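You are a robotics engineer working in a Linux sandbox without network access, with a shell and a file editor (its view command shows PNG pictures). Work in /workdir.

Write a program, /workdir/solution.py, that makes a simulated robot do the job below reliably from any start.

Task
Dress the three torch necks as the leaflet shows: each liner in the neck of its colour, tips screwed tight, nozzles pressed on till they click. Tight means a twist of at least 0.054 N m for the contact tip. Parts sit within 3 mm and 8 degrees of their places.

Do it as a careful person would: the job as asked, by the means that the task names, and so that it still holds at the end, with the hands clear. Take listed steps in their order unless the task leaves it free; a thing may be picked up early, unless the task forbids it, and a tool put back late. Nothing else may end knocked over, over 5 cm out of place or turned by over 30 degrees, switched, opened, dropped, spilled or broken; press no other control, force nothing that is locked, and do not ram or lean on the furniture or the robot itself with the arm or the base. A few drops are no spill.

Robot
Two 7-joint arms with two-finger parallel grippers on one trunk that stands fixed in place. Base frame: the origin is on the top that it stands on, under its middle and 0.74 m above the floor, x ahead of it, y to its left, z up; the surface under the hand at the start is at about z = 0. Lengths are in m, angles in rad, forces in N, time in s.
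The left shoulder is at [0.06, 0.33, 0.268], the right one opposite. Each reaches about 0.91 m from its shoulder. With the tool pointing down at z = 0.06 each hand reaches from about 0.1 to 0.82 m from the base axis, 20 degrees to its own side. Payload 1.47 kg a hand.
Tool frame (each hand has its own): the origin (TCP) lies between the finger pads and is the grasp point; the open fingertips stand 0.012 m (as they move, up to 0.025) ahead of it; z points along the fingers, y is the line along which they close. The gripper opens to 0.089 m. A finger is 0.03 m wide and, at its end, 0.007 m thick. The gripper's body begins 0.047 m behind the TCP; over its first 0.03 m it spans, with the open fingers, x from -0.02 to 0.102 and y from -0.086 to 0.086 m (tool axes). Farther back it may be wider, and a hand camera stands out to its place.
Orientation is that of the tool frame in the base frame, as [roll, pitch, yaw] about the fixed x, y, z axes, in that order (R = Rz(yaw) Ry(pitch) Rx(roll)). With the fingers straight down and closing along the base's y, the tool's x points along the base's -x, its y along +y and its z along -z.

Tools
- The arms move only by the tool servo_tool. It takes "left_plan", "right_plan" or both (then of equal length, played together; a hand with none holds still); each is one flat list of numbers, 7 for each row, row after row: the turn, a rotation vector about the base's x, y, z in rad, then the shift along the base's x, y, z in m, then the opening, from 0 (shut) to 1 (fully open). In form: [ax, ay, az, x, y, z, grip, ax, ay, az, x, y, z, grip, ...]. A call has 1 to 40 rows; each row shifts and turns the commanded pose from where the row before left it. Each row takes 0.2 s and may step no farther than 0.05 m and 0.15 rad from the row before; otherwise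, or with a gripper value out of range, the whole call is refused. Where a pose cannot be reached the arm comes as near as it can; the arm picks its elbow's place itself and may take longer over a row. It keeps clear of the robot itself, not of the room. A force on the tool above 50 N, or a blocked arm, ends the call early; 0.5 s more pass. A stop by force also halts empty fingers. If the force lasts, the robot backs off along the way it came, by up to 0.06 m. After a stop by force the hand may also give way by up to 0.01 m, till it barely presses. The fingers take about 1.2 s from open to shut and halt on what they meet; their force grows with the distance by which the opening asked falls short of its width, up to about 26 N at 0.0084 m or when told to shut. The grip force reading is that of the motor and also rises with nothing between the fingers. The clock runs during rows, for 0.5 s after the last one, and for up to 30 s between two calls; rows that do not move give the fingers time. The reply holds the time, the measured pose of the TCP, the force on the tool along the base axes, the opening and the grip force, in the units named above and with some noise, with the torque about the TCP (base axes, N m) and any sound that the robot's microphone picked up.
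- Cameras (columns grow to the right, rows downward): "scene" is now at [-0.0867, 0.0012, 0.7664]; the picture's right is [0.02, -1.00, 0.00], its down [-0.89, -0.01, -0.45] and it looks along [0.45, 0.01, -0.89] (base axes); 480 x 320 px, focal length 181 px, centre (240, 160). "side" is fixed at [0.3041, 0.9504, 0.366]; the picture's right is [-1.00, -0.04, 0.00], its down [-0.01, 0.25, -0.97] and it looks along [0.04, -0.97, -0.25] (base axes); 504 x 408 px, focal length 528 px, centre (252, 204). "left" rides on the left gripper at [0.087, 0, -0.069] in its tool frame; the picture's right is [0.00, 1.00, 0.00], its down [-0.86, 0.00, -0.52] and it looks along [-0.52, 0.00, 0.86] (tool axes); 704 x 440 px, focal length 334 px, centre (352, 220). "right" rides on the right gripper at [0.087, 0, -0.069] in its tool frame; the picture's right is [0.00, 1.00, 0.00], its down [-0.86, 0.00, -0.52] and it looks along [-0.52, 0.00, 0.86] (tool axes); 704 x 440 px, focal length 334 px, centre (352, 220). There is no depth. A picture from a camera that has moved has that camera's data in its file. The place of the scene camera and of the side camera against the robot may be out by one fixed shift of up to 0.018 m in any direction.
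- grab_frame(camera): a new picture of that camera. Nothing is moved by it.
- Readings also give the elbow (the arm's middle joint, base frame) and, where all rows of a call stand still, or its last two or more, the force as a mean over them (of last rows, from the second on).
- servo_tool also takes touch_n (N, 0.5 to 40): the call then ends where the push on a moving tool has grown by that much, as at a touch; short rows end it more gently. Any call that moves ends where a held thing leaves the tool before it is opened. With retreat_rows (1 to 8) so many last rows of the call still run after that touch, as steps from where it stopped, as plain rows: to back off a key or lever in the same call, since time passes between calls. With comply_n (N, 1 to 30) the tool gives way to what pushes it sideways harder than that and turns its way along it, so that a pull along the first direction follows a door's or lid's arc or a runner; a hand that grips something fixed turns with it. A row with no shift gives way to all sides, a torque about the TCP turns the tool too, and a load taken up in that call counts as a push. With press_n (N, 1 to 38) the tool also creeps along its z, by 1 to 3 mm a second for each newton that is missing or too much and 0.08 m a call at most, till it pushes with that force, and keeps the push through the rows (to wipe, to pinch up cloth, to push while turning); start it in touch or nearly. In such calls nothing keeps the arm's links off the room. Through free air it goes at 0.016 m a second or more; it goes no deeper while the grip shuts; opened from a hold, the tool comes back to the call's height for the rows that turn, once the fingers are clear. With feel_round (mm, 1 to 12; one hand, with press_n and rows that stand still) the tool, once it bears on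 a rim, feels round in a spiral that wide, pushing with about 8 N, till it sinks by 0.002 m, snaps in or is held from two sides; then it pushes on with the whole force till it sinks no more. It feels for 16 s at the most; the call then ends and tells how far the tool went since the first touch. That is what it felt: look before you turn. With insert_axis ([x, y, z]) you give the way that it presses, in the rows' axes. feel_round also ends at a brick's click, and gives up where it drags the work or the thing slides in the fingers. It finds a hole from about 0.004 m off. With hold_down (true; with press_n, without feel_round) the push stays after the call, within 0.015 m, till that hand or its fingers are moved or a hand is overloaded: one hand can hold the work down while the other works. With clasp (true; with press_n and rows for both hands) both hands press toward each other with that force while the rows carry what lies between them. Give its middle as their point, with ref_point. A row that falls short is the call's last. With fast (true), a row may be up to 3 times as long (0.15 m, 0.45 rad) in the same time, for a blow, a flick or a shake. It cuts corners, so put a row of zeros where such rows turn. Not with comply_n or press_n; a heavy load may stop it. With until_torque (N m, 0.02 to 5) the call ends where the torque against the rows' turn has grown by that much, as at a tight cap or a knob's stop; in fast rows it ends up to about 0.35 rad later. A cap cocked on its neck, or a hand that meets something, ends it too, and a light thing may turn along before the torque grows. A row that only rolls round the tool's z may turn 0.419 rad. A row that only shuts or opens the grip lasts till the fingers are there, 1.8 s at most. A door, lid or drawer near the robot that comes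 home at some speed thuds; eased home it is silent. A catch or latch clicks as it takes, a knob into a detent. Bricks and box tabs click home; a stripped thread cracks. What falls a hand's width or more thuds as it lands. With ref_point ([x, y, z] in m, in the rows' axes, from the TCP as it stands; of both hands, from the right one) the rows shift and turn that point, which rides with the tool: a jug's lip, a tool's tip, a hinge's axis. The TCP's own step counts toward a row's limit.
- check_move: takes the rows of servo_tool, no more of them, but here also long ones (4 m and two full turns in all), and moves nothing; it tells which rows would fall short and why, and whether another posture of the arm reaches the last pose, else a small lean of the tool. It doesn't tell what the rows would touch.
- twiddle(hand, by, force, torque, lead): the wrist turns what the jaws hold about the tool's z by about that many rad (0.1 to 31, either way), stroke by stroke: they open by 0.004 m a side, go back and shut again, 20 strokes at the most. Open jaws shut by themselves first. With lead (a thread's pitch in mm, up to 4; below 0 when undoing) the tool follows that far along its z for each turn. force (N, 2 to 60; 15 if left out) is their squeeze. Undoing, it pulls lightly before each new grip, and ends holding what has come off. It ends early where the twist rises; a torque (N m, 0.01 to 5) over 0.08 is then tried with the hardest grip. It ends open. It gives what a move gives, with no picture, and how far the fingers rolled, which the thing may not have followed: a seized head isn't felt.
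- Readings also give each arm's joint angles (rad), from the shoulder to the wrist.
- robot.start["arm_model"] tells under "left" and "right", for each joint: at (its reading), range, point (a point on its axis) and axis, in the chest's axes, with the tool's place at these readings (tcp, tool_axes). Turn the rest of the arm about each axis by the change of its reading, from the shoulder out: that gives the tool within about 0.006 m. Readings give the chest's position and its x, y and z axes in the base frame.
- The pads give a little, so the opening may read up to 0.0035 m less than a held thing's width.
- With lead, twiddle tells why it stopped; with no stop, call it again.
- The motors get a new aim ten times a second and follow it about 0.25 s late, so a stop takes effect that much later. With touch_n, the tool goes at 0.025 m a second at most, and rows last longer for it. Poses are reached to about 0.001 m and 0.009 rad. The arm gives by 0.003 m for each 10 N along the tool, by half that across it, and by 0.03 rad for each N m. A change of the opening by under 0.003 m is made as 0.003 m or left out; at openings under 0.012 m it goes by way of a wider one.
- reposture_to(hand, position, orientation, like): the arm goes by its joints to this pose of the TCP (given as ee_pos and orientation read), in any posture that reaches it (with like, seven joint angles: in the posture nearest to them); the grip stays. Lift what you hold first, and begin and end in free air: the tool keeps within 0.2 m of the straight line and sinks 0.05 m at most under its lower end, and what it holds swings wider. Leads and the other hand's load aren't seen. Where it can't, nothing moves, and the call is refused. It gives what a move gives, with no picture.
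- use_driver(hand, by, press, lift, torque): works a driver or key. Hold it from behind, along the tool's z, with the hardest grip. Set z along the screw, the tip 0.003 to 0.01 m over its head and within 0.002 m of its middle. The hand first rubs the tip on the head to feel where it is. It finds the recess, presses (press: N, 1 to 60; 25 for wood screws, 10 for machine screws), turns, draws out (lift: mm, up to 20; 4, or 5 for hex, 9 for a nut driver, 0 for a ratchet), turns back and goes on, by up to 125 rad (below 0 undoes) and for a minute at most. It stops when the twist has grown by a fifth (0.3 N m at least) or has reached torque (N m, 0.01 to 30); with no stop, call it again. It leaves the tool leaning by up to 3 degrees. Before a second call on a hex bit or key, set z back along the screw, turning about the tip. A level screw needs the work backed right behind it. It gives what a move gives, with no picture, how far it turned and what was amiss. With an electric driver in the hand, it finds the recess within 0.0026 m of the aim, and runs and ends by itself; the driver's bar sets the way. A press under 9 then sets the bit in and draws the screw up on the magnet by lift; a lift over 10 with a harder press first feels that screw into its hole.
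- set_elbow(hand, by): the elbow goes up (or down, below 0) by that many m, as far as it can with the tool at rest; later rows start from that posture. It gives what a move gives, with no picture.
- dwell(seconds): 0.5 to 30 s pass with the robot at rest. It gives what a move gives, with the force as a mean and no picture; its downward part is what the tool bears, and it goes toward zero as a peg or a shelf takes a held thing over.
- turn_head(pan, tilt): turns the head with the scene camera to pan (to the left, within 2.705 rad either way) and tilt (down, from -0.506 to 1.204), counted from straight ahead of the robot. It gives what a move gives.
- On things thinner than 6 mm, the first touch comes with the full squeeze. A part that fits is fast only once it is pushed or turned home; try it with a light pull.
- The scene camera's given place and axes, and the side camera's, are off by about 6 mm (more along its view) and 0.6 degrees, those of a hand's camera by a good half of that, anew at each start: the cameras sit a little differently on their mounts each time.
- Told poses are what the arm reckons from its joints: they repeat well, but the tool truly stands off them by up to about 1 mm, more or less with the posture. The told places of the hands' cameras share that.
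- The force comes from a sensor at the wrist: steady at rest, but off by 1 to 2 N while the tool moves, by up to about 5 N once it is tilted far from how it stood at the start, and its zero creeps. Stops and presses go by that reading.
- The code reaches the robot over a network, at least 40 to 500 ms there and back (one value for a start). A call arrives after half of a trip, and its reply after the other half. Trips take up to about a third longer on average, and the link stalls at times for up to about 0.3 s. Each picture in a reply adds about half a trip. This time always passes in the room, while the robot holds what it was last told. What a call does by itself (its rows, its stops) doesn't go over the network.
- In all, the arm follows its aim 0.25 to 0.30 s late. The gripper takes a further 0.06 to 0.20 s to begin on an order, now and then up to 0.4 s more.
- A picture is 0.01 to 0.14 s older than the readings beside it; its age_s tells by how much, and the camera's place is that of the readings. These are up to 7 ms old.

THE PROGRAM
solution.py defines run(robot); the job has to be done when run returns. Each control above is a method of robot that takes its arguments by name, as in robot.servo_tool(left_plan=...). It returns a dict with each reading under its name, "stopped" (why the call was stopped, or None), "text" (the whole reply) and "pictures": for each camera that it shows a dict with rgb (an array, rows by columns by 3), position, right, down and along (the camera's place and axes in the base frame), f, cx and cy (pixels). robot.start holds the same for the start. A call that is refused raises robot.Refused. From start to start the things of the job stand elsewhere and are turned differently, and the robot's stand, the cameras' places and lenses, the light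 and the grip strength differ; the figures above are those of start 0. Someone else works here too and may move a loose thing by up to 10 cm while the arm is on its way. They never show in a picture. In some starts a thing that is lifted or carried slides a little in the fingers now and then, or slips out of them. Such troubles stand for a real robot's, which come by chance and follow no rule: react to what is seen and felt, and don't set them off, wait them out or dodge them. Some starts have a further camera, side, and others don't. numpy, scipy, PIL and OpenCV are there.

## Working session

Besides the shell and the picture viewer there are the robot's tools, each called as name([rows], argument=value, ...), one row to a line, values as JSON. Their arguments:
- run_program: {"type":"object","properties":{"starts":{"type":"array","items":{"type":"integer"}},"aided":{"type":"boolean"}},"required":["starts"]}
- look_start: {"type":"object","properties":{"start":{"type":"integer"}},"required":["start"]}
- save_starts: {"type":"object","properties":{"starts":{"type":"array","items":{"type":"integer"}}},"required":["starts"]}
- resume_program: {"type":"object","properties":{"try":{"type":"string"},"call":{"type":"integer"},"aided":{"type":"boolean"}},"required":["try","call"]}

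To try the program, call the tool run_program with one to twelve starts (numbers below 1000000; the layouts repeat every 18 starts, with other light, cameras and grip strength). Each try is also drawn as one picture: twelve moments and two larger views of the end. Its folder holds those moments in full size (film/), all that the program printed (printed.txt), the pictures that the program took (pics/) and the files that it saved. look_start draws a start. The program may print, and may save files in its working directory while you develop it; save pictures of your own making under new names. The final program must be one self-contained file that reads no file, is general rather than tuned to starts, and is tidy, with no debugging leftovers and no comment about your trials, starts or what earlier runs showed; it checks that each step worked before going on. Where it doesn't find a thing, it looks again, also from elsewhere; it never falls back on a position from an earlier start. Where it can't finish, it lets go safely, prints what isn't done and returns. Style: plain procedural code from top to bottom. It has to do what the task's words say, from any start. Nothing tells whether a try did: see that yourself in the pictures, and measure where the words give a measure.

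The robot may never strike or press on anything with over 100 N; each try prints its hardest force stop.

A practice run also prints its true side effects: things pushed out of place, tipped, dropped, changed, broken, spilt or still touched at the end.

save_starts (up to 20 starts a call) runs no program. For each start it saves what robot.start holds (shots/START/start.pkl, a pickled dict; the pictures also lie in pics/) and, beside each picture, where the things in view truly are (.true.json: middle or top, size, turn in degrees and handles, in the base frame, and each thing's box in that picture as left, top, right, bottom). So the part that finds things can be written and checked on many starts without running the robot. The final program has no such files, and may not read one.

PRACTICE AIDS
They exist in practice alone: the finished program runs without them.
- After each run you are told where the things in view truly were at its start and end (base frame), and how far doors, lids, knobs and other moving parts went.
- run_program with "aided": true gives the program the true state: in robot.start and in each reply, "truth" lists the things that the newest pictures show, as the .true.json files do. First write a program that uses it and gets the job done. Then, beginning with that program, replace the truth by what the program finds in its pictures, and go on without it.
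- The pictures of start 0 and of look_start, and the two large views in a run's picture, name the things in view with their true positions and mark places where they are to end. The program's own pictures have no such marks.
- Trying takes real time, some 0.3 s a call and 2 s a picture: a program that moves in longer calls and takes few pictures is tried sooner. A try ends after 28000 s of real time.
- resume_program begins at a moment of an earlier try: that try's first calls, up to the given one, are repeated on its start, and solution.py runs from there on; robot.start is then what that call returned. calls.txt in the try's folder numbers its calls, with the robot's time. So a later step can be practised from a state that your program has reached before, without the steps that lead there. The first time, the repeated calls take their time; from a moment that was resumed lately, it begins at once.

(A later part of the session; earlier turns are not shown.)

```bash
cd /workdir; cat src/55_parts.py src/60_motion.py
```

```text
# ---------------------------------------------------------------- finding the loose parts

SURE = 0.45


def as_row(kind, T):
    """A pose as the row that the searches work on: the part's middle, then its axis."""
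    return np.concatenate([middle(kind, T), T[:3, 2]])


def as_pose(kind, row):
    return pose(frame(row[3:]), row[:3] - unit(row[3:]) * length(kind) / 2)


def mirror_fit(view, feet, axes):
    """How well the view shows the room's light on plated nozzles where they mirror upward, and the table elsewhere."""
    heights = np.linspace(0.03, 0.97, 12) * length("nozzle")
    radii = np.interp(heights, *profile("nozzle").T)
    sight = unit(eye(view) - feet - axes * length("nozzle") / 2)
    aside = unit(np.cross(axes, sight))
    sines = np.linspace(-0.93, 0.93, 12)[:, None]
    normals = sines * aside[:, None] + np.sqrt(1 - sines ** 2) * np.cross(aside, axes)[:, None]
    upward = 2 * (normals * sight[:, None]).sum(-1) * normals[..., 2] - sight[:, 2:]
    points = (feet[:, None] + heights[:, None] * axes[:, None])[:, :, None] + radii[:, None, None] * normals[:, None]
    weights = np.clip(5 * upward, -1, 1)[:, None] * in_sight(view, points)
    plain = sample(likeness(view, "plain"), project(view, points))
    return (weights * plain).mean((1, 2)) / 0.6 - (np.maximum(weights, 0) * (1 - plain)).mean((1, 2))


def outline_fit(view, kind, rows, on_table=True, covers=()):
    """How well the part's edges, its colour and the table around it fit the view, for each row; 1 at best.

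    `covers` are solids, as (kind, pose), that may hide some of it.
    """
    axes = frame(rows[:, 3:])
    feet = rows[:, :3] - axes[..., 2] * length(kind) / 2
    spacing = np.clip(4 * norm(rows[0, :3] - eye(view)) / view["f"], 2 * MM, 3.5 * MM)
    points, tangents, seen, bounding = contour(kind, np.einsum("ni,nij->nj", eye(view) - feet, axes), spacing)
    points, tangents = feet[:, None] + points @ axes.transpose(0, 2, 1), tangents @ axes.transpose(0, 2, 1)
    uv, normals = image_edges(view, points, tangents)
    for name, T in covers:
        seen = seen & ~inside_solid(name, apply(inverse(T), points), apply(inverse(T), eye(view))[None])
    shown = seen & in_sight(view, points)

    def mean(values, weights):
        least = (0.6 if "liner" in kind else 0.85) * (weights * seen).sum(1)
        return (values * weights * shown).sum(1) / np.maximum((weights * shown).sum(1), least + 1e-6)

    doubled = np.stack([normals[..., 0] ** 2 - normals[..., 1] ** 2, 2 * normals[..., 0] * normals[..., 1]], -1)
    edges = mean((sample(grain(view), uv) * doubled).sum(-1), np.where(bounding, 1, 0.5))
    inward = project(view, rows[:, :3])[:, None] - uv
    normals *= np.sign((normals * inward).sum(-1, keepdims=True))
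    own, beyond = likeness(view, PAINT[kind]), uv - 2.5 * normals
    outer = sample(own, beyond)
    if on_table:
        bare = sample(view["depth"], beyond, cv2.INTER_NEAREST) > 8
        outer = np.where(bare, 1 - sample(likeness(view, "table"), beyond), outer)
    if kind == "nozzle":
        return (edges + mirror_fit(view, feet, axes[..., 2]) - mean(outer, bounding)) / 1.7 if on_table else edges
    inner = (sample(own, uv + 1.5 * normals) + sample(own, uv + 0.4 * inward)) / 2
    return (edges + mean(inner - outer, bounding)) / 2


def rests(kind):
    """The ways a part comes to rest: the height of its middle, and its axis' rise."""
    if "liner" in kind:
        return [(BLOCK_FLOOR + length(kind) / 2, 1), (radius(kind), 0)]
    return [(length(kind) / 2, 1), (radius(kind), 0)] + [(length(kind) / 2, -1)] * (kind == "nozzle")


def best_rest(view, kind, uv):
    """The resting pose near this pixel that fits the view best, as a row, and its fit."""
    found = []
    for height, rise in rests(kind):
        centre = on_level(view, uv, height)
        reach = 0.12 * length(kind) + 1.5 * MM
        axes = [rise * Z] if rise else heading(np.arange(0, 2 * np.pi, 0.2))
        spread = np.array([reach, reach, 0, 0, 0, 0] if rise else [reach, reach, 0, 0.15, 0.15, 0])
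        starts = [np.concatenate([centre, axis]) for axis in axes]
        row, fit = climb(lambda rows: outline_fit(view, kind, rows), starts, spread, 4, 30 if rise else 48)
        if kind in ("tip", "nozzle") and not rise:
            row, fit = max((climb(lambda rows: outline_fit(view, kind, rows), [row * [1, 1, 1, k, k, k]], spread / 3, 3, 30)
                            for k in (1, -1)), key=lambda pair: pair[1])
        found.append((row, fit))
    return max(found, key=lambda pair: pair[1])


def blobs(view, kind, covered):
    """The middles of the patches of this part's colour and size that nothing known explains."""
    mask = (likeness(view, PAINT[kind]) > 0.5) & ~covered
    mask = cv2.morphologyEx(mask.astype(np.uint8), cv2.MORPH_CLOSE, np.ones((3, 3)))
    _, _, stats, centres = cv2.connectedComponentsWithStats(mask)
    for area, uv in zip(stats[1:, cv2.CC_STAT_AREA], centres[1:]):
        place = on_level(view, uv, radius(kind))
        away = norm(place - eye(view))
        size = area * (away / view["f"]) ** 2 / radius(kind) ** 2
        if 0.8 < size < 6 + 6 * length(kind) / radius(kind) and away < 0.7 and eye(view)[2] > 0.4 * away and -0.1 < place[0] < 0.66 and in_picture(view, uv, 12):
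            yield uv


def follow(view, kind, T):
    """The part near where it was known to be, if need be end for end: its fit and its pose."""
    swivel = 0.05 * (abs(T[2, 2]) < 0.95)
    spread = np.array([2 * MM, 2 * MM, 0, swivel, swivel, 0])
    row, fit = max((climb(lambda rows: outline_fit(view, kind, rows), [as_row(kind, T) * [1, 1, 1, k, k, k]], spread, 5, 40)
                    for k in ((1, -1) if swivel and kind in ("tip", "nozzle") else (1,))), key=lambda pair: pair[1])
    return fit, kind, as_pose(kind, row)


def detect_parts(view, block, known=()):
    """The parts that one view shows, as (fit, kind, pose), the best first; `known` are those to be expected."""
    clutter = view["depth"] < 8
    on_block = depth_picture(view, [block] if block else []) <= view["depth"]
    found = [follow(view, kind, T) for kind, T in known if in_picture(view, project(view, middle(kind, T)))]
    for kind in PAINT:
        for uv in blobs(view, kind, clutter & ~on_block if "liner" in kind else clutter):
            row, fit = best_rest(view, kind, uv)
            found.append((fit, kind, as_pose(kind, row)))
    kept = []
    for fit, kind, T in sorted(found, key=lambda entry: -entry[0]):
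        if fit > 0.2 and not any(overlap(kind, T, other, U) for _, other, U in kept):
            kept.append((fit, kind, T))
    return kept


def free_fit(views, kind, T):
    """The pose near this one, leaning any way, that fits the views best, and its fit."""
    def score(rows):
        rise = np.abs(unit(rows[:, 3:])[:, 2])
        lowest = rows[:, 2] - rise * length(kind) / 2 - np.sqrt(1 - rise ** 2) * radius(kind)
        return np.mean([outline_fit(view, kind, rows) for view in views], axis=0) - ramp(lowest, -1 * MM, -8 * MM)

    sight = unit(eye(views[0]) - middle(kind, T))
    axes = [np.cos(rise) * heading(angle) + np.sin(rise) * Z for rise in (-0.4, 0, 0.4, 0.8, 1.3) for angle in np.arange(0, 6.2, 0.35)]
    starts = [np.concatenate([middle(kind, T) + k * sight, axis]) for k in np.arange(-0.024, 0.04, 0.004) for axis in axes]
    row, fit = climb(score, starts + [as_row(kind, T)], np.array([3 * MM] * 3 + [0.15] * 3), 7, 200)
    return as_pose(kind, row * ([1, 1, 1] + [-1 if row[5] < 0 and kind not in ("tip", "nozzle") else 1] * 3)), fit


def overlap(kind, T, other, U):
    """Whether two parts in these poses would take up the same room."""
    return min(point_gaps(middle(kind, T), [part_box(other, U)])[0], point_gaps(middle(other, U), [part_box(kind, T)])[0]) < 1 * MM


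# ---------------------------------------------------------------- keeping clear

TABLE = box(np.eye(4), [-1, -1, -0.2], [1, 1, 0])
# The postures that are tried: the twist of the upper arm, and the way the wrist is turned over.
POSTURES = [(0, 0), (0.6, 0), (-0.6, 0), (1.2, 0), (-1.2, 0), *product((0.5, -0.5), (1, -1))]
# The wall behind the table and the room at its sides, which the arms keep out of.
BOUNDS = [box(np.eye(4), [0.7, -1, 0], [1.2, 1, 1.5])] + [box(np.eye(4), [-1, side * 0.68, 0], [1, side * 1.2, 0.2]) for side in (1, -1)]


class Trouble(Exception):
    """A step didn't go as planned."""


class Hopeless(Exception):
    """A part can't be fitted at all."""


def other(hand):
    return HANDS[1 - HANDS.index(hand)]


def tool_pose(job, hand):
    reading = job["reading"]
    return pose(Rotation.from_euler("xyz", reading[hand + "_orientation"]).as_matrix(), reading[hand + "_ee_pos"])


def joints_of(job, hand):
    return np.array(job["reading"][hand + "_joint angles"])


def opening(job, hand):
    return job["reading"][hand + "_grip_width"]


def placed(T, boxes):
    return [(T @ own, half) for own, half in boxes]


def hand_boxes(job, hand, width=None):
    """The gripper and what it holds, in the tool frame."""
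    held = job["held"][hand]
    load = [part_box(held["kind"], held["pose"], 2 * MM)] if held else []
    return gripper_boxes(opening(job, hand) if width is None else width) + load


def neck_boxes(job, colour):
    """A neck with what it wears."""
    T = pose(p=job["necks"][colour])
    boxes = [box(T, [-0.013, -0.013, 0.06], [0.013, 0.013, 0.119]), box(T, [-0.005, -0.005, 0.119], [0.005, 0.005, STUD_TOP])]
    return boxes + [part_box(kind, shifted(T, SEATS[kind] * Z)) for kind in job["dressed"][colour] if SEATS[kind] + length(kind) > STUD_TOP]


def room_boxes(job, part=None, neck=None, loose=True):
    """All that stands on the table, but for one part or one neck."""
    boxes = BOUNDS + job["stand"] + job["furniture"]
    boxes += [b for colour in job["necks"] if colour != neck for b in neck_boxes(job, colour)]
    return boxes + [part_box(p["kind"], p["pose"]) for p in job["parts"] if loose and p is not part and p["fit"] > SURE]


def arm_body(job, hand, joints=None, width=None):
    """An arm in some posture as obstacle: its gripper's boxes, its balls' centres and their radii."""
    arm = job["arms"][hand]
    tool = tool_pose(job, hand) if joints is None else tool_poses(arm, joints)[0]
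    centres = arm_balls(arm, joints_of(job, hand) if joints is None else joints)[0]
    return placed(tool, hand_boxes(job, hand, width)), centres, arm["radii"]


def body_gaps(job, hand, joints, carried, boxes, body):
    """For each posture, the least gap of the arm to the boxes, and of arm and gripper to `body` and the arm's own base."""
    arm, (other_boxes, other_centres, other_radii) = job["arms"][hand], body
    tools, balls, radii = tool_poses(arm, joints), arm_balls(arm, joints), arm["radii"]
    moving, base, wrist = arm["links"] >= 2, arm["links"] <= 1, arm["links"] >= 5

    def apart(a, a_radii, b, b_radii):
        return (norm(a[:, :, None] - b[..., None, :, :]) - a_radii[:, None] - b_radii).min((1, 2))

    centres = np.concatenate([np.broadcast_to(other_centres, balls.shape), balls[:, arm["links"] <= 2]], axis=1)
    local = (centres - tools[:, None, :3, 3]) @ tools[:, :3, :3]
    sizes = np.concatenate([other_radii, radii[arm["links"] <= 2]])
    return np.min([(point_gaps(balls[:, moving], boxes + other_boxes + [TABLE]).min(2) - radii[moving]).min(1),
                   apart(balls[:, moving], radii[moving], other_centres, other_radii),
                   apart(balls[:, wrist], radii[wrist], balls[:, base], radii[base]) + 0.01,
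                   (point_gaps(local, carried).min(2) - sizes).min(1),
                   box_gaps(tools, carried, other_boxes or [TABLE]) + 1.0 * (not other_boxes)], axis=0)


def rate_poses(job, hand, targets, costs, ways, carried, boxes, body, clear=1.5 * MM, keep=160):
    """Postures and costs for working at each target and moving from there by its `way`; infinite cost where it can't."""
    arm = job["arms"][hand]
    ways = np.broadcast_to(ways, (len(targets), 3))
    costs, postures = np.array(costs, float), np.zeros((len(targets), 7))
    costs[box_gaps(targets, carried[:12], [TABLE]) < 0.7 * MM] = np.inf
    gaps = np.ones(len(targets))
    for share in (0, 0.3, 0.6, 1):
        live = np.isfinite(costs) & (gaps > clear)
        frames = targets[live].copy()
        frames[:, :3, 3] += share * ways[live]
        gaps[live] = np.minimum(gaps[live], box_gaps(frames, carried, boxes + [(shifted(TABLE[0], -0.012 * Z), TABLE[1])]))
    costs += np.where(gaps > clear, 3 * ramp(gaps, clear + 0.01, 0) ** 2, np.inf)
    rated = np.full(len(targets), np.inf)
    order = np.argsort(costs)[:np.isfinite(costs).sum()]
    for first in range(0, len(order), keep):
        if rated.min() < costs[order[first]] + 0.5:
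            break
        for twist, wrist in POSTURES:
            extra, batch = abs(twist) + 0.5 * abs(wrist), order[first:first + keep]
            batch = batch[costs[batch] + extra < np.minimum(rated[batch], rated.min() + 2)]
            if not len(batch):
                continue
            far = targets[batch].copy()
            far[:, :3, 3] += ways[batch]
            near_joints, near_ok = solve_joints(arm, targets[batch], elbow_up_seeds(arm, targets[batch], twist, wrist), 16)
            far_joints, far_ok = solve_joints(arm, far, near_joints, 5)
            gap = np.minimum(*(body_gaps(job, hand, q, carried, boxes, body) for q in (near_joints, far_joints)))
            margin = np.minimum(*(joint_margin(arm, q) for q in (near_joints, far_joints)))
            margin = np.minimum(margin, np.minimum(near_joints[:, 3] - 0.35, np.abs(near_joints[:, 5]) - 0.1))
            cost = (costs[batch] + extra + 4 * ramp(gap, 0.04, 0) ** 2 + 2 * ramp(margin, 0.5, 0) ** 2
                    + 0.06 * np.abs(far_joints - joints_of(job, hand)).sum(1))
            cost[~(near_ok & far_ok & (gap > 4 * MM) & (margin > 0.08) & (norm(far_joints - near_joints) < 1.2))] = np.inf
            better = cost < rated[batch]
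            rated[batch[better]], postures[batch[better]] = cost[better], far_joints[better]
    return postures, rated


# ---------------------------------------------------------------- moving

def call(job, control, **arguments):
    """Use one of the robot's controls and keep its readings; a held part that is gone is a trouble."""
    reply = job["reading"] = getattr(job["robot"], control)(**arguments)
    for hand, held in job["held"].items():
        if held and abs(opening(job, hand) - held["width"]) > max(3 * MM, 0.3 * held["width"]):
            job["held"][hand], job["aim"][hand] = None, tool_pose(job, hand)
            job["last seen"][held["kind"]] = apply(tool_pose(job, hand), middle(held["kind"], held["pose"]))
            raise Trouble(f"the {held['kind']} left the fingers")
    return reply


def rows_to(job, hand, target, step):
    aim = job["aim"][hand]
    change = np.concatenate([rotvec(target[:3, :3] @ aim[:3, :3].T), target[:3, 3] - aim[:3, 3]])
    count = int(np.clip(np.ceil(max(norm(change[:3]) / 0.12, norm(change[3:]) / step)), 1, 40))
    return {hand + "_plan": [*map(float, change / count), job["grip"][hand]] * count}


def move(job, hand, target, step=0.02, **options):
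    """Take the tool straight to the target; False where a touch ended the move before it."""
    begin, rows = job["aim"][hand], rows_to(job, hand, target, step)
    job["aim"][hand] = target
    reply = call(job, "servo_tool", **rows, **options)
    now = tool_pose(job, hand)
    if reply["stopped"]:
        way = unit(target[:3, 3] - begin[:3, 3])
        job["aim"][hand] = shifted(begin, way * np.dot(now[:3, 3] - begin[:3, 3], way))
        if "touch_n" not in options:
            job["aim"][hand] = now
            raise Trouble(f"the {hand} arm was stopped")
    elif "out of reach" in reply["text"] and norm(now[:3, 3] - target[:3, 3]) > 2 * MM:
        job["aim"][hand] = now
        raise Trouble(f"the {hand} arm fell short")
    return not reply["stopped"]


def move_by(job, hand, shift, step=0.02, **options):
    return move(job, hand, shifted(job["aim"][hand], shift), step, **options)


def can_move(job, hand, target):
    return "fall short" not in job["robot"].check_move(**rows_to(job, hand, target, 0.015))["text"]


def settle(job, hand, point, goal):
    """Where a point given in the tool's axes reads as farther from its goal than the arm's play, shift the tool."""
    for _ in range(2):
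        error = goal - apply(tool_pose(job, hand), point)
        if norm(error * [1, 1, 0.5]) < 1 * MM or not move_by(job, hand, 0.6 * error, 0.002, touch_n=5):
            break


def set_grip(job, hand, width):
    if abs(min(width, OPEN) - job["grip"][hand] * OPEN) > 0.5 * MM:
        job["grip"][hand] = min(1.0, float(width / OPEN))
        call(job, "servo_tool", **{hand + "_plan": [0, 0, 0, 0, 0, 0, job["grip"][hand]]})


def raised(arm, joints, height):
    """The posture that holds the tool as this one does, but no lower than the height."""
    T = tool_poses(arm, joints)
    T[0, 2, 3] = max(T[0, 2, 3], height)
    found, ok = solve_joints(arm, T, [joints])
    return found[0] if ok[0] and joint_margin(arm, found[0]) > 0.02 and norm(found[0] - joints) < 2 else joints


def free_way(job, hand, goal):
    """Postures by which the arm gets to the goal clear of everything, or None."""
    arm, begin = job["arms"][hand], joints_of(job, hand)
    boxes, carried, body = room_boxes(job), hand_boxes(job, hand), arm_body(job, other(hand))
    routes = [[begin, goal]]
    for height in (0.14, 0.19, 0.24, 0.3, 0.37):
        up, down = raised(arm, begin, height), raised(arm, goal, height)
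        routes += [[begin, up, goal], [begin, down, goal], [begin, up, down, goal]]
    routes += [[begin, up, job["park"][hand], down, goal]]
    best, best_gap = None, 0.3
    for route in routes:
        path = np.vstack([np.linspace(a, b, int(np.abs(b - a).max() / 0.04) + 2) for a, b in zip(route, route[1:])])
        tools = tool_poses(arm, path)
        gaps = np.minimum(box_gaps(tools, carried, boxes + [TABLE]), body_gaps(job, hand, path, carried, boxes, body))
        gone = np.concatenate([[0], np.cumsum(np.abs(np.diff(path, axis=0)).max(1))])
        wanted = np.minimum(0.025, np.minimum(gaps[0] + 0.03 * gone, gaps[-1] + 0.03 * (gone[-1] - gone)))
        gap = 1 + ((gaps - wanted) / np.maximum(wanted, 4 * MM)).min()
        if gap > best_gap:
            best, best_gap = route, gap
        if gap > 0.9:
            break
    return best


def travel(job, hand, goal, target=None):
    """Bring the arm through free air into a posture; `target` is the tool's exact pose there."""
    arm = job["arms"][hand]
    route = free_way(job, hand, goal)
    if route is None and not job["held"][other(hand)] and norm(joints_of(job, other(hand)) - job["park"][other(hand)]) > 0.2:
        park(job, other(hand))
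        route = free_way(job, hand, goal)
    if route is None:
        raise Trouble(f"no free way for the {hand} arm")
    stops = []
    for a, b in zip(route, route[1:]):
        stops += list(np.linspace(a, b, int(np.ceil(np.abs(b - a)[:6].max() / 0.9 + 1e-9)) + 1)[1:]) * bool(norm(b - a) > 0.01)
    for count, joints in enumerate(stops or [goal], 1):
        T = target if target is not None and count >= len(stops) else tool_poses(arm, joints)[0]
        before, job["aim"][hand] = job["aim"][hand], T
        try:
            reply = call(job, "reposture_to", hand=hand, position=T[:3, 3].tolist(), like=joints.tolist(),
                         orientation=Rotation.from_matrix(T[:3, :3]).as_euler("xyz").tolist())
        except job["robot"].Refused:
            job["aim"][hand] = before
            for step in [*tool_poses(arm, np.linspace(joints_of(job, hand), joints, 4)[1:-1]), T]:
                move(job, hand, step, 0.03)
            continue
        if reply["stopped"]:
            job["aim"][hand] = tool_pose(job, hand)
            raise Trouble(f"the {hand} arm was stopped on its way")


def park_posture(arm):
    base = arm["points"][0] * [1, 1, 0]
    outward = heading(0.75 * np.sign(base[1]))
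    T = pose(frame(-Z, outward), base + 0.3 * outward + 0.34 * Z)[None]
    return solve_joints(arm, T, elbow_up_seeds(arm, T, 0))[0][0]


def park(job, hand):
    if norm(joints_of(job, hand) - job["park"][hand]) > 0.2:
        travel(job, hand, job["park"][hand])
```

```bash
cd /workdir; cat src/70_grasps.py src/75_looking.py
```

```text
# ---------------------------------------------------------------- choosing a grasp

APPROACH = 0.055


def tool_at(R, point, across, bite, width):
    """The tool's pose that has the point on its pads, `across` from their middle and `bite` behind their end."""
    return pose(R, point - R @ [across, 0, finger_end(width) - bite])


def ends(kind, T):
    """The poses that count as this one: parts that look alike from both ends may be taken either way up."""
    return [T] if kind in ("tip", "nozzle") else [T, flipped(kind, T)]


def end_grasps(kind, T):
    """Grasps by the top, in which the part can go onto a neck; each with its cost and the part's pose as held."""
    width = 2 * np.interp(BARE[kind] + 2 * MM, *profile(kind).T)
    for U, lean, roll in product(ends(kind, T), np.radians([0, 12, -12, 24, -24, 35, -35]), np.radians(np.arange(0, 360, 10))):
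        if lean == 0 or kind not in ("tip", "nozzle"):
            R = U[:3, :3] @ turn(roll * Z) @ turn(lean * Y) @ DOWN
            across = -np.clip(0.025 * lean, -0.009, 0.009)
            height = BARE[kind] - 1.5 * MM * bool(lean) + (0.016 - abs(across)) * abs(np.sin(lean))
            yield tool_at(R, apply(U, height * Z), across, 0, width), 4 * abs(lean), U


def side_grasps(kind, T):
    """Grasps across the foot, which leave the top free for the other hand."""
    r = radius(kind)
    for U, side, roll, pitch in product(ends(kind, T), (1, -1), np.radians([0, 8, -8, 16, -16, 24, -24]), np.radians([0, 8, -8])):
        axis = U[:3, 2]
        R = turn(roll * axis) @ frame(unit(axis * axis[2] - Z), -side * axis) @ turn(pitch * Y)
        for bite in np.array([r - 1.7 * MM, r - 3.2 * MM, r - 5 * MM, r - 7.5 * MM]).clip(1.3 * MM):
            edge = apply(U, (min(BARE[kind], 0.5 * length(kind)) - 3 * MM - 0.025 * max(0, -side * pitch)) * Z)
            if bite >= 0.35 * r:
                yield tool_at(R, edge, -side * 0.016, bite, 2 * r), 3 * abs(roll) + 6 * abs(pitch) + 2 * (1 - bite / r) + 0.8 * (side < 0), U


def any_grasps(kind, T):
    """Grasps across the part or over its ends, good only for carrying it elsewhere; each with its width."""
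    axis, r = T[:3, 2], radius(kind)
    level = [unit(np.cross(axis, Z))] if abs(axis[2]) < 0.95 else heading(np.arange(0, np.pi, 0.26))
    holds = [(closing, share, 2 * r) for closing in level for share in (0.5, 0.3, 0.7)]
    holds += [(axis, 0.5, length(kind))] * bool(abs(axis[2]) < 0.5)
    for (closing, share, width), side, lean, roll in product(holds, (1, -1), np.radians(np.arange(-48, 49, 12)), np.radians([0, 12, -12])):
        down = unit(closing * closing[2] - Z)
        R = frame(down, side * np.cross(closing, down)) @ turn(roll * X) @ turn(lean * Y)
        for across, bite in product((0, 0.011, -0.011), (r - 1.4 * MM, 0.6 * r, 0.35 * r)):
            cost = 1.5 * abs(lean) + 5 * abs(roll) + 2 * abs(share - 0.5) + 2 * (1 - bite / r) + 0.5 * (closing is axis)
            yield tool_at(R, apply(T, share * length(kind) * Z), across, bite, width), cost, width


def grasp_options(kind, T):
    """All grasps, as (use, tool pose, cost, the part's pose, its width between the pads)."""
    options = [("fit", tool, cost, U, 2 * np.interp(BARE[kind] + 2 * MM, *profile(kind).T)) for tool, cost, U in end_grasps(kind, T)]
    if kind not in ("ring", "diffuser") and abs(T[2, 2]) < 0.9:
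        options += [("pass", tool, cost + 1, U, 2 * radius(kind)) for tool, cost, U in side_grasps(kind, T)]
    tipped = kind in ("ring", "diffuser") and abs(T[2, 2]) < 0.7
    for tool, cost, width in any_grasps(kind, T):
        upright = abs(tool[:3, 2] @ T[:3, 2]) > 0.55 and abs(tool[:3, 1] @ T[:3, 2]) < 0.3
        options.append(("shift", tool, cost + 5.5 + 3 * (tipped and not upright), T, width))
    return [option for option in options if option[1][2, 2] < -0.6]


def plan_grasp(job, part, near=None):
    """The best grasp of a part, or None; `near` is a hand and a pose of its tool, to which close grasps are favoured."""
    options, boxes, best = grasp_options(part["kind"], part["pose"]), room_boxes(job, part=part), None
    for use in ("fit", "pass", "shift"):
        for hand, slack, width in product(HANDS, (0.014, 0.008), sorted({round(o[4], 4) for o in options if o[0] == use})):
            group = [o for o in options if o[0] == use and round(o[4], 4) == width]
            targets = np.array([o[1] for o in group])
            costs = np.array([o[2] for o in group]) + (slack < 0.01)
            costs += ramp(norm(part["pose"][:2, 3] - job["arms"][hand]["points"][0, :2]), 0.3, 0.8)
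            for failed_hand, failed in job["failed grasps"]:
                costs += 4 * (failed_hand == hand) * (norm((targets - failed)[:, :3] * [0.1, 0.1, 0.1, 1]).max(1) < 0.02)
            if near is not None:
                costs += np.minimum(1.5, 3 * norm(targets[:, :3, :3] - near[1][:3, :3]).max(1) + 1.5 * (hand != near[0]))
            if best is None or costs.min() < best["cost"]:
                body = arm_body(job, other(hand), job["park"][other(hand)])
                carried = gripper_boxes(width + slack) + finger_boxes(width)
                postures, rated = rate_poses(job, hand, targets, costs, -APPROACH * targets[:, :3, 2], carried, boxes, body)
                k = rated.argmin()
                if rated[k] < (best["cost"] if best else np.inf):
                    best = {"use": use, "hand": hand, "tool": targets[k], "joints": postures[k], "cost": rated[k],
                            "width": width, "opening": width + slack, "pose": group[k][3]}
    return best


# ---------------------------------------------------------------- looking

# The first look round with the left hand: point looked at, the camera's bearing, rise and distance, and the opening.
SURVEY = [((0.42, 0.30), 0.0, 1.4, 0.46, OPEN), ((0.36, 0.08), 1.2, 1.25, 0.48, 0.045),
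          ((0.12, 0.12), 0.0, 1.1, 0.5, 0.03), ((0.25, 0.42), -0.7, 1.2, 0.48, OPEN)]


def snap(job, hand):
    """A picture from a hand's camera, with the shapes of the robot that may hide things in it."""
    view = make_view(job["robot"].grab_frame(camera=hand)["pictures"][hand], CAMERA, opening(job, hand))
    view["hand"] = hand
    view["boxes"] = (placed(view["tool"], gripper_boxes(view["width"])[:7])
                     + placed(tool_pose(job, other(hand)), gripper_boxes(opening(job, other(hand)))))
    view["balls"] = [(centre, size + 8 * MM) for name, arm in job["arms"].items()
                     for centre, size, link in zip(arm_balls(arm, joints_of(job, name))[0], arm["radii"], arm["links"])
                     if link < 5 or name != hand]
    return view


def prepare(job, view, boxes):
    """Give a view its camera's true place and tint, and the boxes that hide things in it."""
    view["camera"], view["tint"] = view["tool"] @ job["mounts"][view["hand"]], job["tints"].get(view["hand"])
    view["depth"] = depth_picture(view, view["boxes"] + boxes, view["balls"])
    return view


def look(job, hand, neck=None):
    return prepare(job, snap(job, hand), room_boxes(job, neck=neck, loose=False))


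def looking_pose(point, bearing, rise, distance):
    """The tool's pose in which its camera looks at the point from this side, this steeply and from this far."""
    along = -np.cos(rise) * heading(bearing) - np.sin(rise) * Z
    return pose(frame(along, np.cross(heading(bearing), Z)), point - distance * along) @ inverse(CAMERA)


def hidden_share(eyes, probes, boxes, balls):
    """For each eye, the share of the probe points that it can't see."""
    directions, distances = unit(probes - eyes[:, None]), norm(probes - eyes[:, None])
    nearest = np.min([box_hits(eyes[:, None], directions, T, half) for T, half in boxes], axis=0)
    hidden = nearest < distances - 1 * MM
    for centre, size in balls:
        along = ((centre - eyes)[:, None] * directions).sum(-1)
        hidden |= (along > 0) & (along < distances) & (norm(centre - eyes)[:, None] ** 2 - along ** 2 < size ** 2)
    return hidden.mean(1)


def go_to_best(job, hand, targets, postures, costs):
    """Take the arm to the cheapest target that it has a free way to; the target's index."""
    for _ in range(5):
        k = costs.argmin()
        if np.isfinite(costs[k]) and free_way(job, hand, postures[k]) is not None:
            travel(job, hand, postures[k], targets[k])
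            return k
        costs = np.where(norm(postures - postures[k]) < 0.5, np.inf, costs)
    raise Trouble(f"the {hand} arm finds no place to work from")


def rate_looks(job, hand, probes, rises, distances, liking, body, neck=None, sweep=()):
    """Poses from which a camera sees the probes, with postures and costs; `liking` rates the lines of sight."""
    point, boxes = probes.mean(0), room_boxes(job) + list(sweep)
    rows = list(product(np.arange(0, 2 * np.pi, np.pi / 12), rises, distances))
    targets = np.array([looking_pose(point, *row) for row in rows])
    eyes = (targets @ CAMERA)[:, :3, 3]
    screens = room_boxes(job, neck=neck, loose=False) + body[0]
    costs = (8 * hidden_share(eyes, probes, screens, zip(*body[1:])) + liking(unit(eyes - point))
             + [0.4 * rises.index(rise) + 0.6 * distances.index(distance) for _, rise, distance in rows])
    return (targets, *rate_poses(job, hand, targets, costs, np.zeros(3), gripper_boxes(OPEN), boxes, body, clear=0.012))


def look_at(job, point, distances=(0.22, 0.28, 0.35), shun=(), neck=None):
    """A view of the place from whichever hand has the best one, and not along the shunned lines of sight."""
    probes = point + np.vstack([0.02 * heading(np.arange(6.0)), np.zeros(3)])
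    plans = {}
    for hand in HANDS:
        body = arm_body(job, other(hand), job["park"][other(hand)])
        plans[hand] = rate_looks(job, hand, probes, (1.0, 1.25, 0.75), distances, lambda sights: sum(
            (4 * ramp(sights @ sight, 0.7, 1) for sight in shun), 0 * sights[:, 0]), body, neck)
    hand = min(HANDS, key=lambda hand: plans[hand][2].min())
    park(job, other(hand))
    go_to_best(job, hand, *plans[hand])
    set_grip(job, hand, OPEN)
    return look(job, hand, neck)


def survey(job):
    """Calibrate the hand cameras, and find the necks, the things around them and the parts."""
    views = []
    for shift in ((0, 0), (-0.05, 0.06), (0.03, -0.08)):
        for hand in HANDS:
            arm, side = job["arms"][hand], np.sign(job["arms"][hand]["points"][0, 1])
            park(job, other(hand))
            for spot, bearing, rise, distance, width in SURVEY:
                target = looking_pose(np.append(np.add(spot, shift) * [1, side], 0), side * bearing, rise, distance)[None]
                joints, reached = solve_joints(arm, target, elbow_up_seeds(arm, target, 0))
                if reached[0] and joint_margin(arm, joints[0]) > 0.02 and free_way(job, hand, joints[0]):
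                    travel(job, hand, joints[0], target[0])
                    set_grip(job, hand, width)
                    views.append(snap(job, hand))
            own = [dict(view, camera=view["tool"] @ CAMERA) for view in views if view["hand"] == hand]
            job["mounts"][hand] = camera_mount(own)[0]
            job["tints"][hand] = table_tint([prepare(job, view, job["stand"]) for view in own])
        ready = [prepare(job, dict(view), job["stand"]) for view in views]
        necks, block, leaflet = find_necks(ready), find_block(ready), find_leaflet(ready)
        if necks and block and leaflet:
            break
    if not necks:
        raise Trouble("the necks aren't to be seen")
    beyond = max(foot[0] for foot in necks.values()) + 0.19
    job["necks"], job["block"] = necks, block
    job["furniture"] = fixture_boxes(ready, necks) + [leaflet or box(np.eye(4), [beyond, -0.4, 0], [1, 0.4, 0.3])] + [block] * bool(block)
    for view in ready:
        update_parts(job, prepare(job, view, room_boxes(job, loose=False)))


# ---------------------------------------------------------------- keeping track of the loose parts

def evidence(fit):
    return 0.55 * float(ramp(fit, 0.2, 0.8))


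def update_parts(job, view):
    """Let a view confirm, move, add or strike off parts; a part's "fit" is how far it is believed in."""
    found = [(fit, kind, T) for fit, kind, T in detect_parts(view, job["block"], [(p["kind"], p["pose"]) for p in job["parts"]])
             if unit(eye(view) - middle(kind, T))[2] > 0.5]
    for part in job["parts"]:
        kind, centre = part["kind"], middle(part["kind"], part["pose"])
        away, part["seen"] = norm(centre - eye(view)), 0.0
        same = [entry for entry in found if entry[1] == kind and norm(middle(kind, entry[2]) - centre) < 0.008 + 0.2 * length(kind)]
        if same:
            fit, _, T = same[0]
            found = [entry for entry in found if entry is not same[0]]
            part["fit"], part["seen"] = 1 - (1 - part["fit"]) * (1 - evidence(fit)), fit
            detail = fit * unit(eye(view) - centre)[2] / away
            if detail > 0.8 * part["detail"] or (away < 0.22 and fit > 0.6):
                part["pose"], part["detail"] = T, detail
        elif away < 0.6 and eye(view)[2] > 0.55 * away:
            probes = apply(part["pose"], grid([-1, 1], [-1, 1], [0.5, 1]).reshape(-1, 3) * [radius(kind), radius(kind), length(kind)])
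            if in_sight(view, probes).mean() > 0.8:
                if part["fit"] > SURE:
                    job["last seen"][kind] = centre
                part["fit"] *= 0.2 if away < 0.35 else 0.6
    job["parts"] = [part for part in job["parts"] if part["fit"] > 0.07]
    for fit, kind, T in found:
        job["parts"].append({"kind": kind, "pose": T, "fit": evidence(fit), "seen": fit, "detail": 0.7 * fit / norm(T[:3, 3] - eye(view))})
    for part in sorted(job["parts"], key=lambda part: part["seen"]):
        if any(entry["seen"] > max(0.5, part["seen"]) and overlap(part["kind"], part["pose"], entry["kind"], entry["pose"]) for entry in job["parts"]):
            forget(job, part)


def forget(job, part):
    job["parts"] = [entry for entry in job["parts"] if entry is not part]


def examine(job, part):
    """Look at a doubtful part from two sides, and either learn how it lies or strike it off."""
    kind, centre = part["kind"], middle(part["kind"], part["pose"])
    views = [look_at(job, centre)]
    views.append(look_at(job, centre, shun=[unit(eye(views[0]) - centre)]))
    for view in views:
        update_parts(job, view)
    T, fit = free_fit(views, kind, part["pose"])
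    resting = np.mean([follow(view, kind, part["pose"])[0] for view in views])
    rivals = [entry for entry in job["parts"] if entry is not part and overlap(kind, T, entry["kind"], entry["pose"])]
    forget(job, part)
    if fit > max([0.35] + [entry["seen"] for entry in rivals if entry["kind"] != kind]):
        for entry in rivals:
            forget(job, entry)
        lies_flat = resting > fit - 0.05 and norm(as_row(kind, T)[:3] - middle(kind, part["pose"])) < 3 * MM
        job["parts"].append(dict(part, pose=part["pose"] if lies_flat else T, fit=0.9, detail=fit / 0.22, examined=True))


def believed(job, kind):
    return [part for part in job["parts"] if part["kind"] == kind and part["fit"] > SURE]


def search(job, kind):
    """Look for a part of this kind till one is found: first near where one was last, then all over the table."""
    start = job["last seen"].get(kind)
    if start is None:
        start = job["block"][0][:3, 3] if "liner" in kind and job["block"] else job["necks"]["red"]
    spots = grid(np.arange(0.0, 0.65, 0.15), np.arange(-0.48, 0.5, 0.16), [0.01]).reshape(-1, 3)
    spots = [start * [1, 1, 0] + 0.01 * Z] * 3 + list(spots[np.argsort(norm(spots - start))])
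    sights, examined = [], 0
    while spots and not believed(job, kind):
        doubtful = [part for part in job["parts"] if part["kind"] == kind and (part["fit"] > 0.25 or len(sights) > 2)]
        try:
            if doubtful and examined < len(sights):
                part = max(doubtful, key=lambda part: part["fit"] - 0.5 * norm(part["pose"][:3, 3] - start))
                examined, part["fit"] = examined + 1, 0.8 * part["fit"]
                examine(job, part)
            else:
                spot = spots.pop(0)
                sights.append(np.zeros(3))
                view = look_at(job, spot, (0.3, 0.36, 0.24), sights if len(sights) < 4 else ())
                sights[-1] = unit(eye(view) - spot)
                update_parts(job, view)
        except Trouble:
            make_safe(job)
```

```bash
cd /workdir; cat src/80_handling.py src/90_job.py
```

```text
# ---------------------------------------------------------------- taking parts up, passing them over, putting them down

def back_from(T, distance):
    return shifted(T, -distance * T[:3, 2])


def grip(job, hand, kind, T, use, width):
    """Shut the fingers on a part that lies at T and should be this wide; whether they hold it."""
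    set_grip(job, hand, 0)
    felt = opening(job, hand)
    if not 0.7 * width - 0.5 * MM < felt < width + 3.5 * MM:
        return False
    U = inverse(tool_pose(job, hand)) @ T
    axis, centre = U[:3, 2], middle(kind, U)
    axis = unit(axis * ([1, 0, 1] if abs(axis[1]) < 0.7 else [0, 1, 0]))
    U = pose(swing(U[:3, 2], axis) @ U[:3, :3], centre * [1, 0, 1] - axis * length(kind) / 2)
    job["held"][hand] = {"kind": kind, "pose": U, "width": felt, "use": use}
    return True


def let_go(job, hand, slack=0.012):
    job["held"][hand] = None
    set_grip(job, hand, opening(job, hand) + slack)


def choose_grasp(job, kind):
    """The part of this kind that is the easiest to take, and its grasp."""
    search(job, kind)
    if not believed(job, kind):
        raise Hopeless(f"no {kind} is to be found")
    plans = [(part, plan_grasp(job, part)) for part in believed(job, kind)]
    part, grasp = min(plans, key=lambda plan: plan[1]["cost"] + 8 * (1 - plan[0]["fit"]) if plan[1] else np.inf)
    if grasp is None:
        part["fit"] = SURE
        raise Trouble(f"the {kind} can't be got at")
    return part, grasp


def hover_over(job, part, grasp):
    """Bring a hand before the part and look again, till the grasp suits what is seen; that grasp."""
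    for _ in range(4):
        hand, kind = grasp["hand"], part["kind"]
        job["failed grasps"].append((hand, grasp["tool"]))
        park(job, other(hand))
        set_grip(job, hand, grasp["opening"])
        travel(job, hand, grasp["joints"], back_from(grasp["tool"], APPROACH))
        job["failed grasps"].pop()
        update_parts(job, look(job, hand))
        if part["seen"] < (0.25 if part.get("examined") else 0.4):
            part["fit"] = min(part["fit"], SURE)
            raise Trouble(f"the {kind} isn't as it was seen before")
        again = plan_grasp(job, part, near=(hand, grasp["tool"]))
        if again is None:
            break
        if (again["hand"] == hand and np.abs(again["joints"] - grasp["joints"]).max() < 0.35
                and norm(again["tool"][:3, 3] - grasp["tool"][:3, 3]) < 0.015):
            return again
        grasp = again
    raise Trouble(f"no grasp suits the {part['kind']}")


def pick(job, kind):
    """Take up a part of this kind."""
    part, grasp = choose_grasp(job, kind)
    grasp = hover_over(job, part, grasp)
    hand, target = grasp["hand"], grasp["tool"]
    job["failed grasps"].append((hand, target))
    job["last seen"][kind] = middle(kind, part["pose"])
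    set_grip(job, hand, grasp["opening"])
    move(job, hand, back_from(target, APPROACH - 0.01))
    if not can_move(job, hand, target):
        raise Trouble(f"the {hand} arm can't reach the {kind}")
    part["fit"] = SURE
    if not move(job, hand, target, 0.005, touch_n=5) and norm(tool_pose(job, hand)[:3, 3] - target[:3, 3]) > 2 * MM:
        raise Trouble(f"the fingers met something on their way to the {kind}")
    settle(job, hand, np.zeros(3), target[:3, 3])
    if "liner" in kind and middle(kind, part["pose"])[2] < 3 * MM and not move_by(job, hand, -4 * MM * Z, 0.0006, touch_n=2):
        move_by(job, hand, (finger_end(grasp["width"]) - finger_end(grasp["opening"]) + 0.8 * MM) * Z)
    if not grip(job, hand, kind, grasp["pose"], grasp["use"], grasp["width"]):
        set_grip(job, hand, grasp["opening"])
        raise Trouble(f"the fingers missed the {kind}")
    job["failed grasps"].pop()
    forget(job, part)
    if "liner" in kind and abs(part["pose"][2, 2]) > 0.95:
        move_by(job, hand, 0.024 * Z, 0.008)
    move(job, hand, back_from(job["aim"][hand], APPROACH), 0.015)


def gauge(job, hand, views):
    """Find from the views how a part truly sits in the fingers; the fit."""
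    held, tool = job["held"][hand], tool_pose(job, hand)
    kind, expected = held["kind"], held["pose"]
    centre = middle(kind, expected)
    slide = np.array([3 * MM, 0.7 * MM, 3 * MM, 0.015, 0.12, 0.015])

    def place(x):
        return tool @ pose(turn(x[3:]), centre + x[:3]) @ shifted(expected, -centre)

    def score(xs):
        rows = np.hstack([apply(tool, centre + xs[:, :3]), turn(xs[:, 3:]) @ expected[:3, 2] @ tool[:3, :3].T])
        return np.mean([outline_fit(view, kind, rows, False) for view in views], axis=0) - 0.006 * norm(xs / slide) ** 2

    first, fit = climb(score, [np.zeros(6)], slide, 6, 240)
    items = [(view, solid_edges(kind), lambda x: place(first + x)) for view in views]
    x, _ = fit_edges(items, [1 * MM, 0.5 * MM, 1 * MM, 0.008, 0.03, 0.008], (2, 1.5, 1.5))
    held["pose"] = inverse(tool) @ place(first + x)
    return fit


def taking_pose(kind, T, giver, side):
    """The other hand's grasp of the part's top, with its fingers at right angles to the giver's."""
    width = 2 * np.interp(BARE[kind] + 2 * MM, *profile(kind).T)
    return tool_at(frame(-T[:3, 2], side * giver[:3, 1]), apply(T, BARE[kind] * Z), 0, 0, width), width


def clear_spots(job):
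    """Places on the table before the robot, and how far each is from everything."""
    spots = grid(np.arange(0.15, 0.4, 0.03), np.arange(-0.33, 0.34, 0.03), [0.0]).reshape(-1, 3)
    return spots, point_gaps(spots, room_boxes(job)).min(1)


def plan_passing(job, giver):
    """Where the giver shows the part, and from which side the other hand takes it."""
    held, taker = job["held"][giver], other(giver)
    kind, toward = held["kind"], np.sign(job["arms"][taker]["points"][0, 1])
    spots, room = clear_spots(job)
    central = (np.abs(spots[:, 1]) < 0.16) & (spots[:, 0] > 0.2)
    shows, costs = [], []
    for spot, gap in zip(spots[central][::2], room[central][::2]):
        for height, rise, swerve in product((0.1, 0.15, 0.21), (0.8, 0.55), (0, 0.4, -0.4)):
            axis = np.cos(rise) * heading(toward * np.pi / 2 + swerve) + np.sin(rise) * Z
            tool = frame(axis, -Z) @ frame(held["pose"][:3, 2], Z).T
            shows.append(pose(tool, spot + height * Z - tool @ middle(kind, held["pose"])))
            costs.append(8 * height + ramp(gap, 0.07, 0) + abs(swerve) + abs(rise - 0.8) + 3 * abs(spot[1]))
    shows, boxes = np.array(shows), room_boxes(job)
    postures, costs = rate_poses(job, giver, shows, costs, -0.05 * shows[:, :3, 2], hand_boxes(job, giver, held["width"] + 0.016),
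                                 boxes, arm_body(job, taker, job["park"][taker]), clear=0.012)
    plans = []
    for k in [k for k in np.argsort(costs)[:60] if np.isfinite(costs[k])]:
        joints = solve_joints(job["arms"][giver], shows[k][None], postures[k][None], 6)[0][0]
        takes, widths = zip(*(taking_pose(kind, shows[k] @ held["pose"], shows[k], side) for side in (1, -1)))
        takes = np.array([back_from(T, 0.02) for T in takes])
        body = (placed(shows[k], gripper_boxes(held["width"]))[4:], *arm_body(job, giver, joints)[1:])
        far, rated = rate_poses(job, taker, takes, [0, 0], -0.04 * takes[:, :3, 2], gripper_boxes(widths[0] + 0.016), boxes, body, clear=0.012)
        if np.isfinite(rated.min()):
            plans.append((costs[k] + rated.min(), k, joints, (1, -1)[rated.argmin()], far[rated.argmin()]))
        if len(plans) == 6:
            break
    for _, k, joints, side, far in sorted(plans, key=lambda plan: plan[:2]):
        if free_way(job, giver, joints):
            return shows[k], joints, side, far
    raise Trouble(f"no room to pass the {kind} over")


def pass_over(job, giver):
    """Let the other hand take the part by its top."""
    held, taker = job["held"][giver], other(giver)
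    kind = held["kind"]
    park(job, taker)
    show, joints, side, far = plan_passing(job, giver)
    travel(job, giver, joints, show)
    target, width = taking_pose(kind, show @ held["pose"], show, side)
    set_grip(job, taker, width + 0.016)
    travel(job, taker, far, back_from(target, 0.06))
    gauge(job, giver, [look(job, hand) for hand in HANDS])
    T = tool_pose(job, giver) @ held["pose"]
    target, _ = taking_pose(kind, T, tool_pose(job, giver), side)
    fingers = placed(tool_pose(job, giver), gripper_boxes(held["width"]))
    depths = np.array([back_from(target, k * MM) for k in np.arange(0, 7, 0.5)])
    gaps = box_gaps(depths, gripper_boxes(width + 0.016) + finger_boxes(width), fingers)
    if gaps.max() < 1.5 * MM:
        held["use"] = "shift"
        raise Trouble(f"too little of the {kind} is bare")
    target = depths[(gaps >= 1.5 * MM).argmax()]
    move(job, taker, back_from(target, 0.035))
    if not move(job, taker, target, 0.004, touch_n=4):
        if norm(tool_pose(job, taker)[:3, 3] - target[:3, 3]) > 4 * MM:
            raise Trouble(f"the fingers met something on their way to the {kind}")
        move(job, taker, back_from(job["aim"][taker], 1 * MM))
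    if not grip(job, taker, kind, T, "fit", width):
        set_grip(job, taker, width + 0.016)
        raise Trouble(f"the fingers missed the {kind}")
    let_go(job, giver, 0.016)
    move(job, giver, back_from(job["aim"][giver], 0.05))


def put_down(job, hand):
    """Put the held part on a clear place where it is easy to take up again."""
    held = job["held"][hand]
    kind, axis = held["kind"], held["pose"][:3, 2]
    upright = abs(axis[2]) > 0.55 and (axis[2] < 0 or kind not in ("tip", "nozzle"))
    if upright and ("liner" not in kind or abs(axis[2]) > 0.9):
        R, height = swing(-np.sign(axis[2]) * axis, Z), length(kind) / 2
    else:
        R, height = frame(X, -Z) @ frame(axis, Z).T, radius(kind)
    spots, room = clear_spots(job)
    own_base = norm(spots - job["arms"][hand]["points"][0] * [1, 1, 0])
    merit = 4 * ramp(room, 0.08, 0.02) + 12 * np.abs(own_base - 0.3) + 12 * ramp(np.abs(spots[:, 1]), 0.12, 0) * 0.12
    rows = list(product(np.argsort(merit)[:12], np.arange(0, 6.2, 0.26), (0, 0.004, 0.008)))
    turned = [turn(yaw * Z) @ R for _, yaw, _ in rows]
    targets = np.array([pose(Q, spots[k] + (height + drop) * Z - Q @ middle(kind, held["pose"])) for Q, (k, _, drop) in zip(turned, rows)])
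    lengthwise = np.abs(np.array(turned) @ axis @ X)
    park(job, other(hand))
    postures, costs = rate_poses(job, hand, targets, [merit[k] + 300 * drop for k, _, drop in rows] + 0.5 * lengthwise, APPROACH * Z,
                                 gripper_boxes(held["width"] + 0.012) + finger_boxes(held["width"]), room_boxes(job), arm_body(job, other(hand)))
    target = targets[go_to_best(job, hand, np.array([shifted(T, APPROACH * Z) for T in targets]), postures, costs)]
    move(job, hand, shifted(target, 0.012 * Z), 0.01)
    move(job, hand, shifted(target, -3 * MM * Z), 0.002, touch_n=3)
    T = tool_pose(job, hand) @ held["pose"]
    let_go(job, hand)
    move_by(job, hand, APPROACH * Z)
    job["last seen"][kind] = middle(kind, T)
    update_parts(job, look(job, hand))


def make_safe(job):
    """After a trouble: open what holds nothing, and draw each low hand back from whatever it is near."""
    for hand in sorted(HANDS, key=lambda hand: bool(job["held"][hand])):
        try:
            if not job["held"][hand] and job["grip"][hand] == 0:
                set_grip(job, hand, opening(job, hand) + 0.012)
            T, carried = tool_pose(job, hand), hand_boxes(job, hand)
            boxes = room_boxes(job) + arm_body(job, other(hand))[0] + [TABLE]
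            ways = [np.array([shifted(T, k * way) for k in (0, 0.01, 0.025, 0.04)]) for way in (Z, -T[:3, 2])]
            gaps = [box_gaps(way, carried, boxes) for way in ways]
            k = np.argmax([gap.sum() for gap in gaps])
            if gaps[k][0] < 0.012 or (T[2, 3] < 0.2 and gaps[k].min() > 0.01):
                job["aim"][hand] = T
                move(job, hand, ways[k][-1], 0.005, touch_n=15)
        except Trouble:
            continue


# ---------------------------------------------------------------- the job

def holder(job):
    return next((hand for hand in HANDS if job["held"][hand]), None)


def fetch(job, kind):
    """Get a part of this kind into a hand that holds it by its top; that hand."""
    if not holder(job):
        pick(job, kind)
    if job["held"][holder(job)]["use"] == "shift":
        put_down(job, holder(job))
        pick(job, kind)
    if job["held"][holder(job)]["use"] == "shift":
        raise Trouble(f"the {kind} still lies awkwardly")
    if job["held"][holder(job)]["use"] == "pass":
        pass_over(job, holder(job))
    return holder(job)


def dress(job, kind, colour):
    """Put one part onto one neck, beginning anew from wherever a trouble leaves things."""
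    job["failed grasps"], unchecked = [], []
    for _ in range(14):
        try:
            if unchecked and not holder(job):
                hand = unchecked.pop()
                bring_to_neck(job, hand, kind, colour)
            else:
                hand = fetch(job, kind)
                bring_to_neck(job, hand, kind, colour)
                unchecked = [hand, other(hand)]
                set_on(job, hand, colour)
            if finish(job, hand, kind, colour):
                job["dressed"][colour].append(kind)
                return
            print(f"the {kind} isn't to be seen on the {colour} neck")
            unchecked = unchecked[1:]
        except Trouble as trouble:
            print(f"{trouble}; trying again")
            make_safe(job)
    raise Hopeless(f"the {kind} for the {colour} neck gave too much trouble")


def let_go_safely(job):
    """Put down whatever is held, and take both hands away."""
    for hand in HANDS * 2:
        try:
            make_safe(job)
            if job["held"][hand]:
                put_down(job, hand)
            park(job, hand)
        except Trouble as trouble:
            print(trouble)


def begin(robot):
    """All that is known at the start; till the table is seen, the room above it counts as taken."""
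    arms = {hand: arm_model(robot.start, hand) for hand in HANDS}
    job = {"robot": robot, "reading": robot.start, "arms": arms, "stand": stand_boxes(arms),
           "park": {hand: park_posture(arms[hand]) for hand in HANDS},
           "furniture": [box(np.eye(4), [0.2, -0.7, 0], [1, 0.7, 0.18]), box(np.eye(4), [0.58, -0.7, 0], [1, 0.7, 0.28])],
           "block": None, "necks": {}, "dressed": {colour: [] for colour in NECK_COLOURS},
           "parts": [], "last seen": {}, "failed grasps": [], "held": dict.fromkeys(HANDS),
           "mounts": {}, "tints": {}, "bias": {}, "grip": dict.fromkeys(HANDS, 1.0)}
    job["aim"] = {hand: tool_pose(job, hand) for hand in HANDS}
    return job


def run(robot):
    job = begin(robot)
    steps = {colour: [colour + " liner", "ring", "diffuser", "tip", "nozzle"] for colour in NECK_COLOURS}
    try:
        survey(job)
    except Trouble as trouble:
        print(trouble)
    for step, colour in product(range(5), job["necks"]):
        if len(job["dressed"][colour]) == step:
            try:
                dress(job, steps[colour][step], colour)
            except Hopeless as reason:
                print(reason)
                let_go_safely(job)
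    let_go_safely(job)
    missing = [f"{kind} on the {colour} neck" for colour in steps for kind in steps[colour] if kind not in job["dressed"][colour]]
    print("Not done: " + ", ".join(missing) if missing else "All three necks are dressed.")
```

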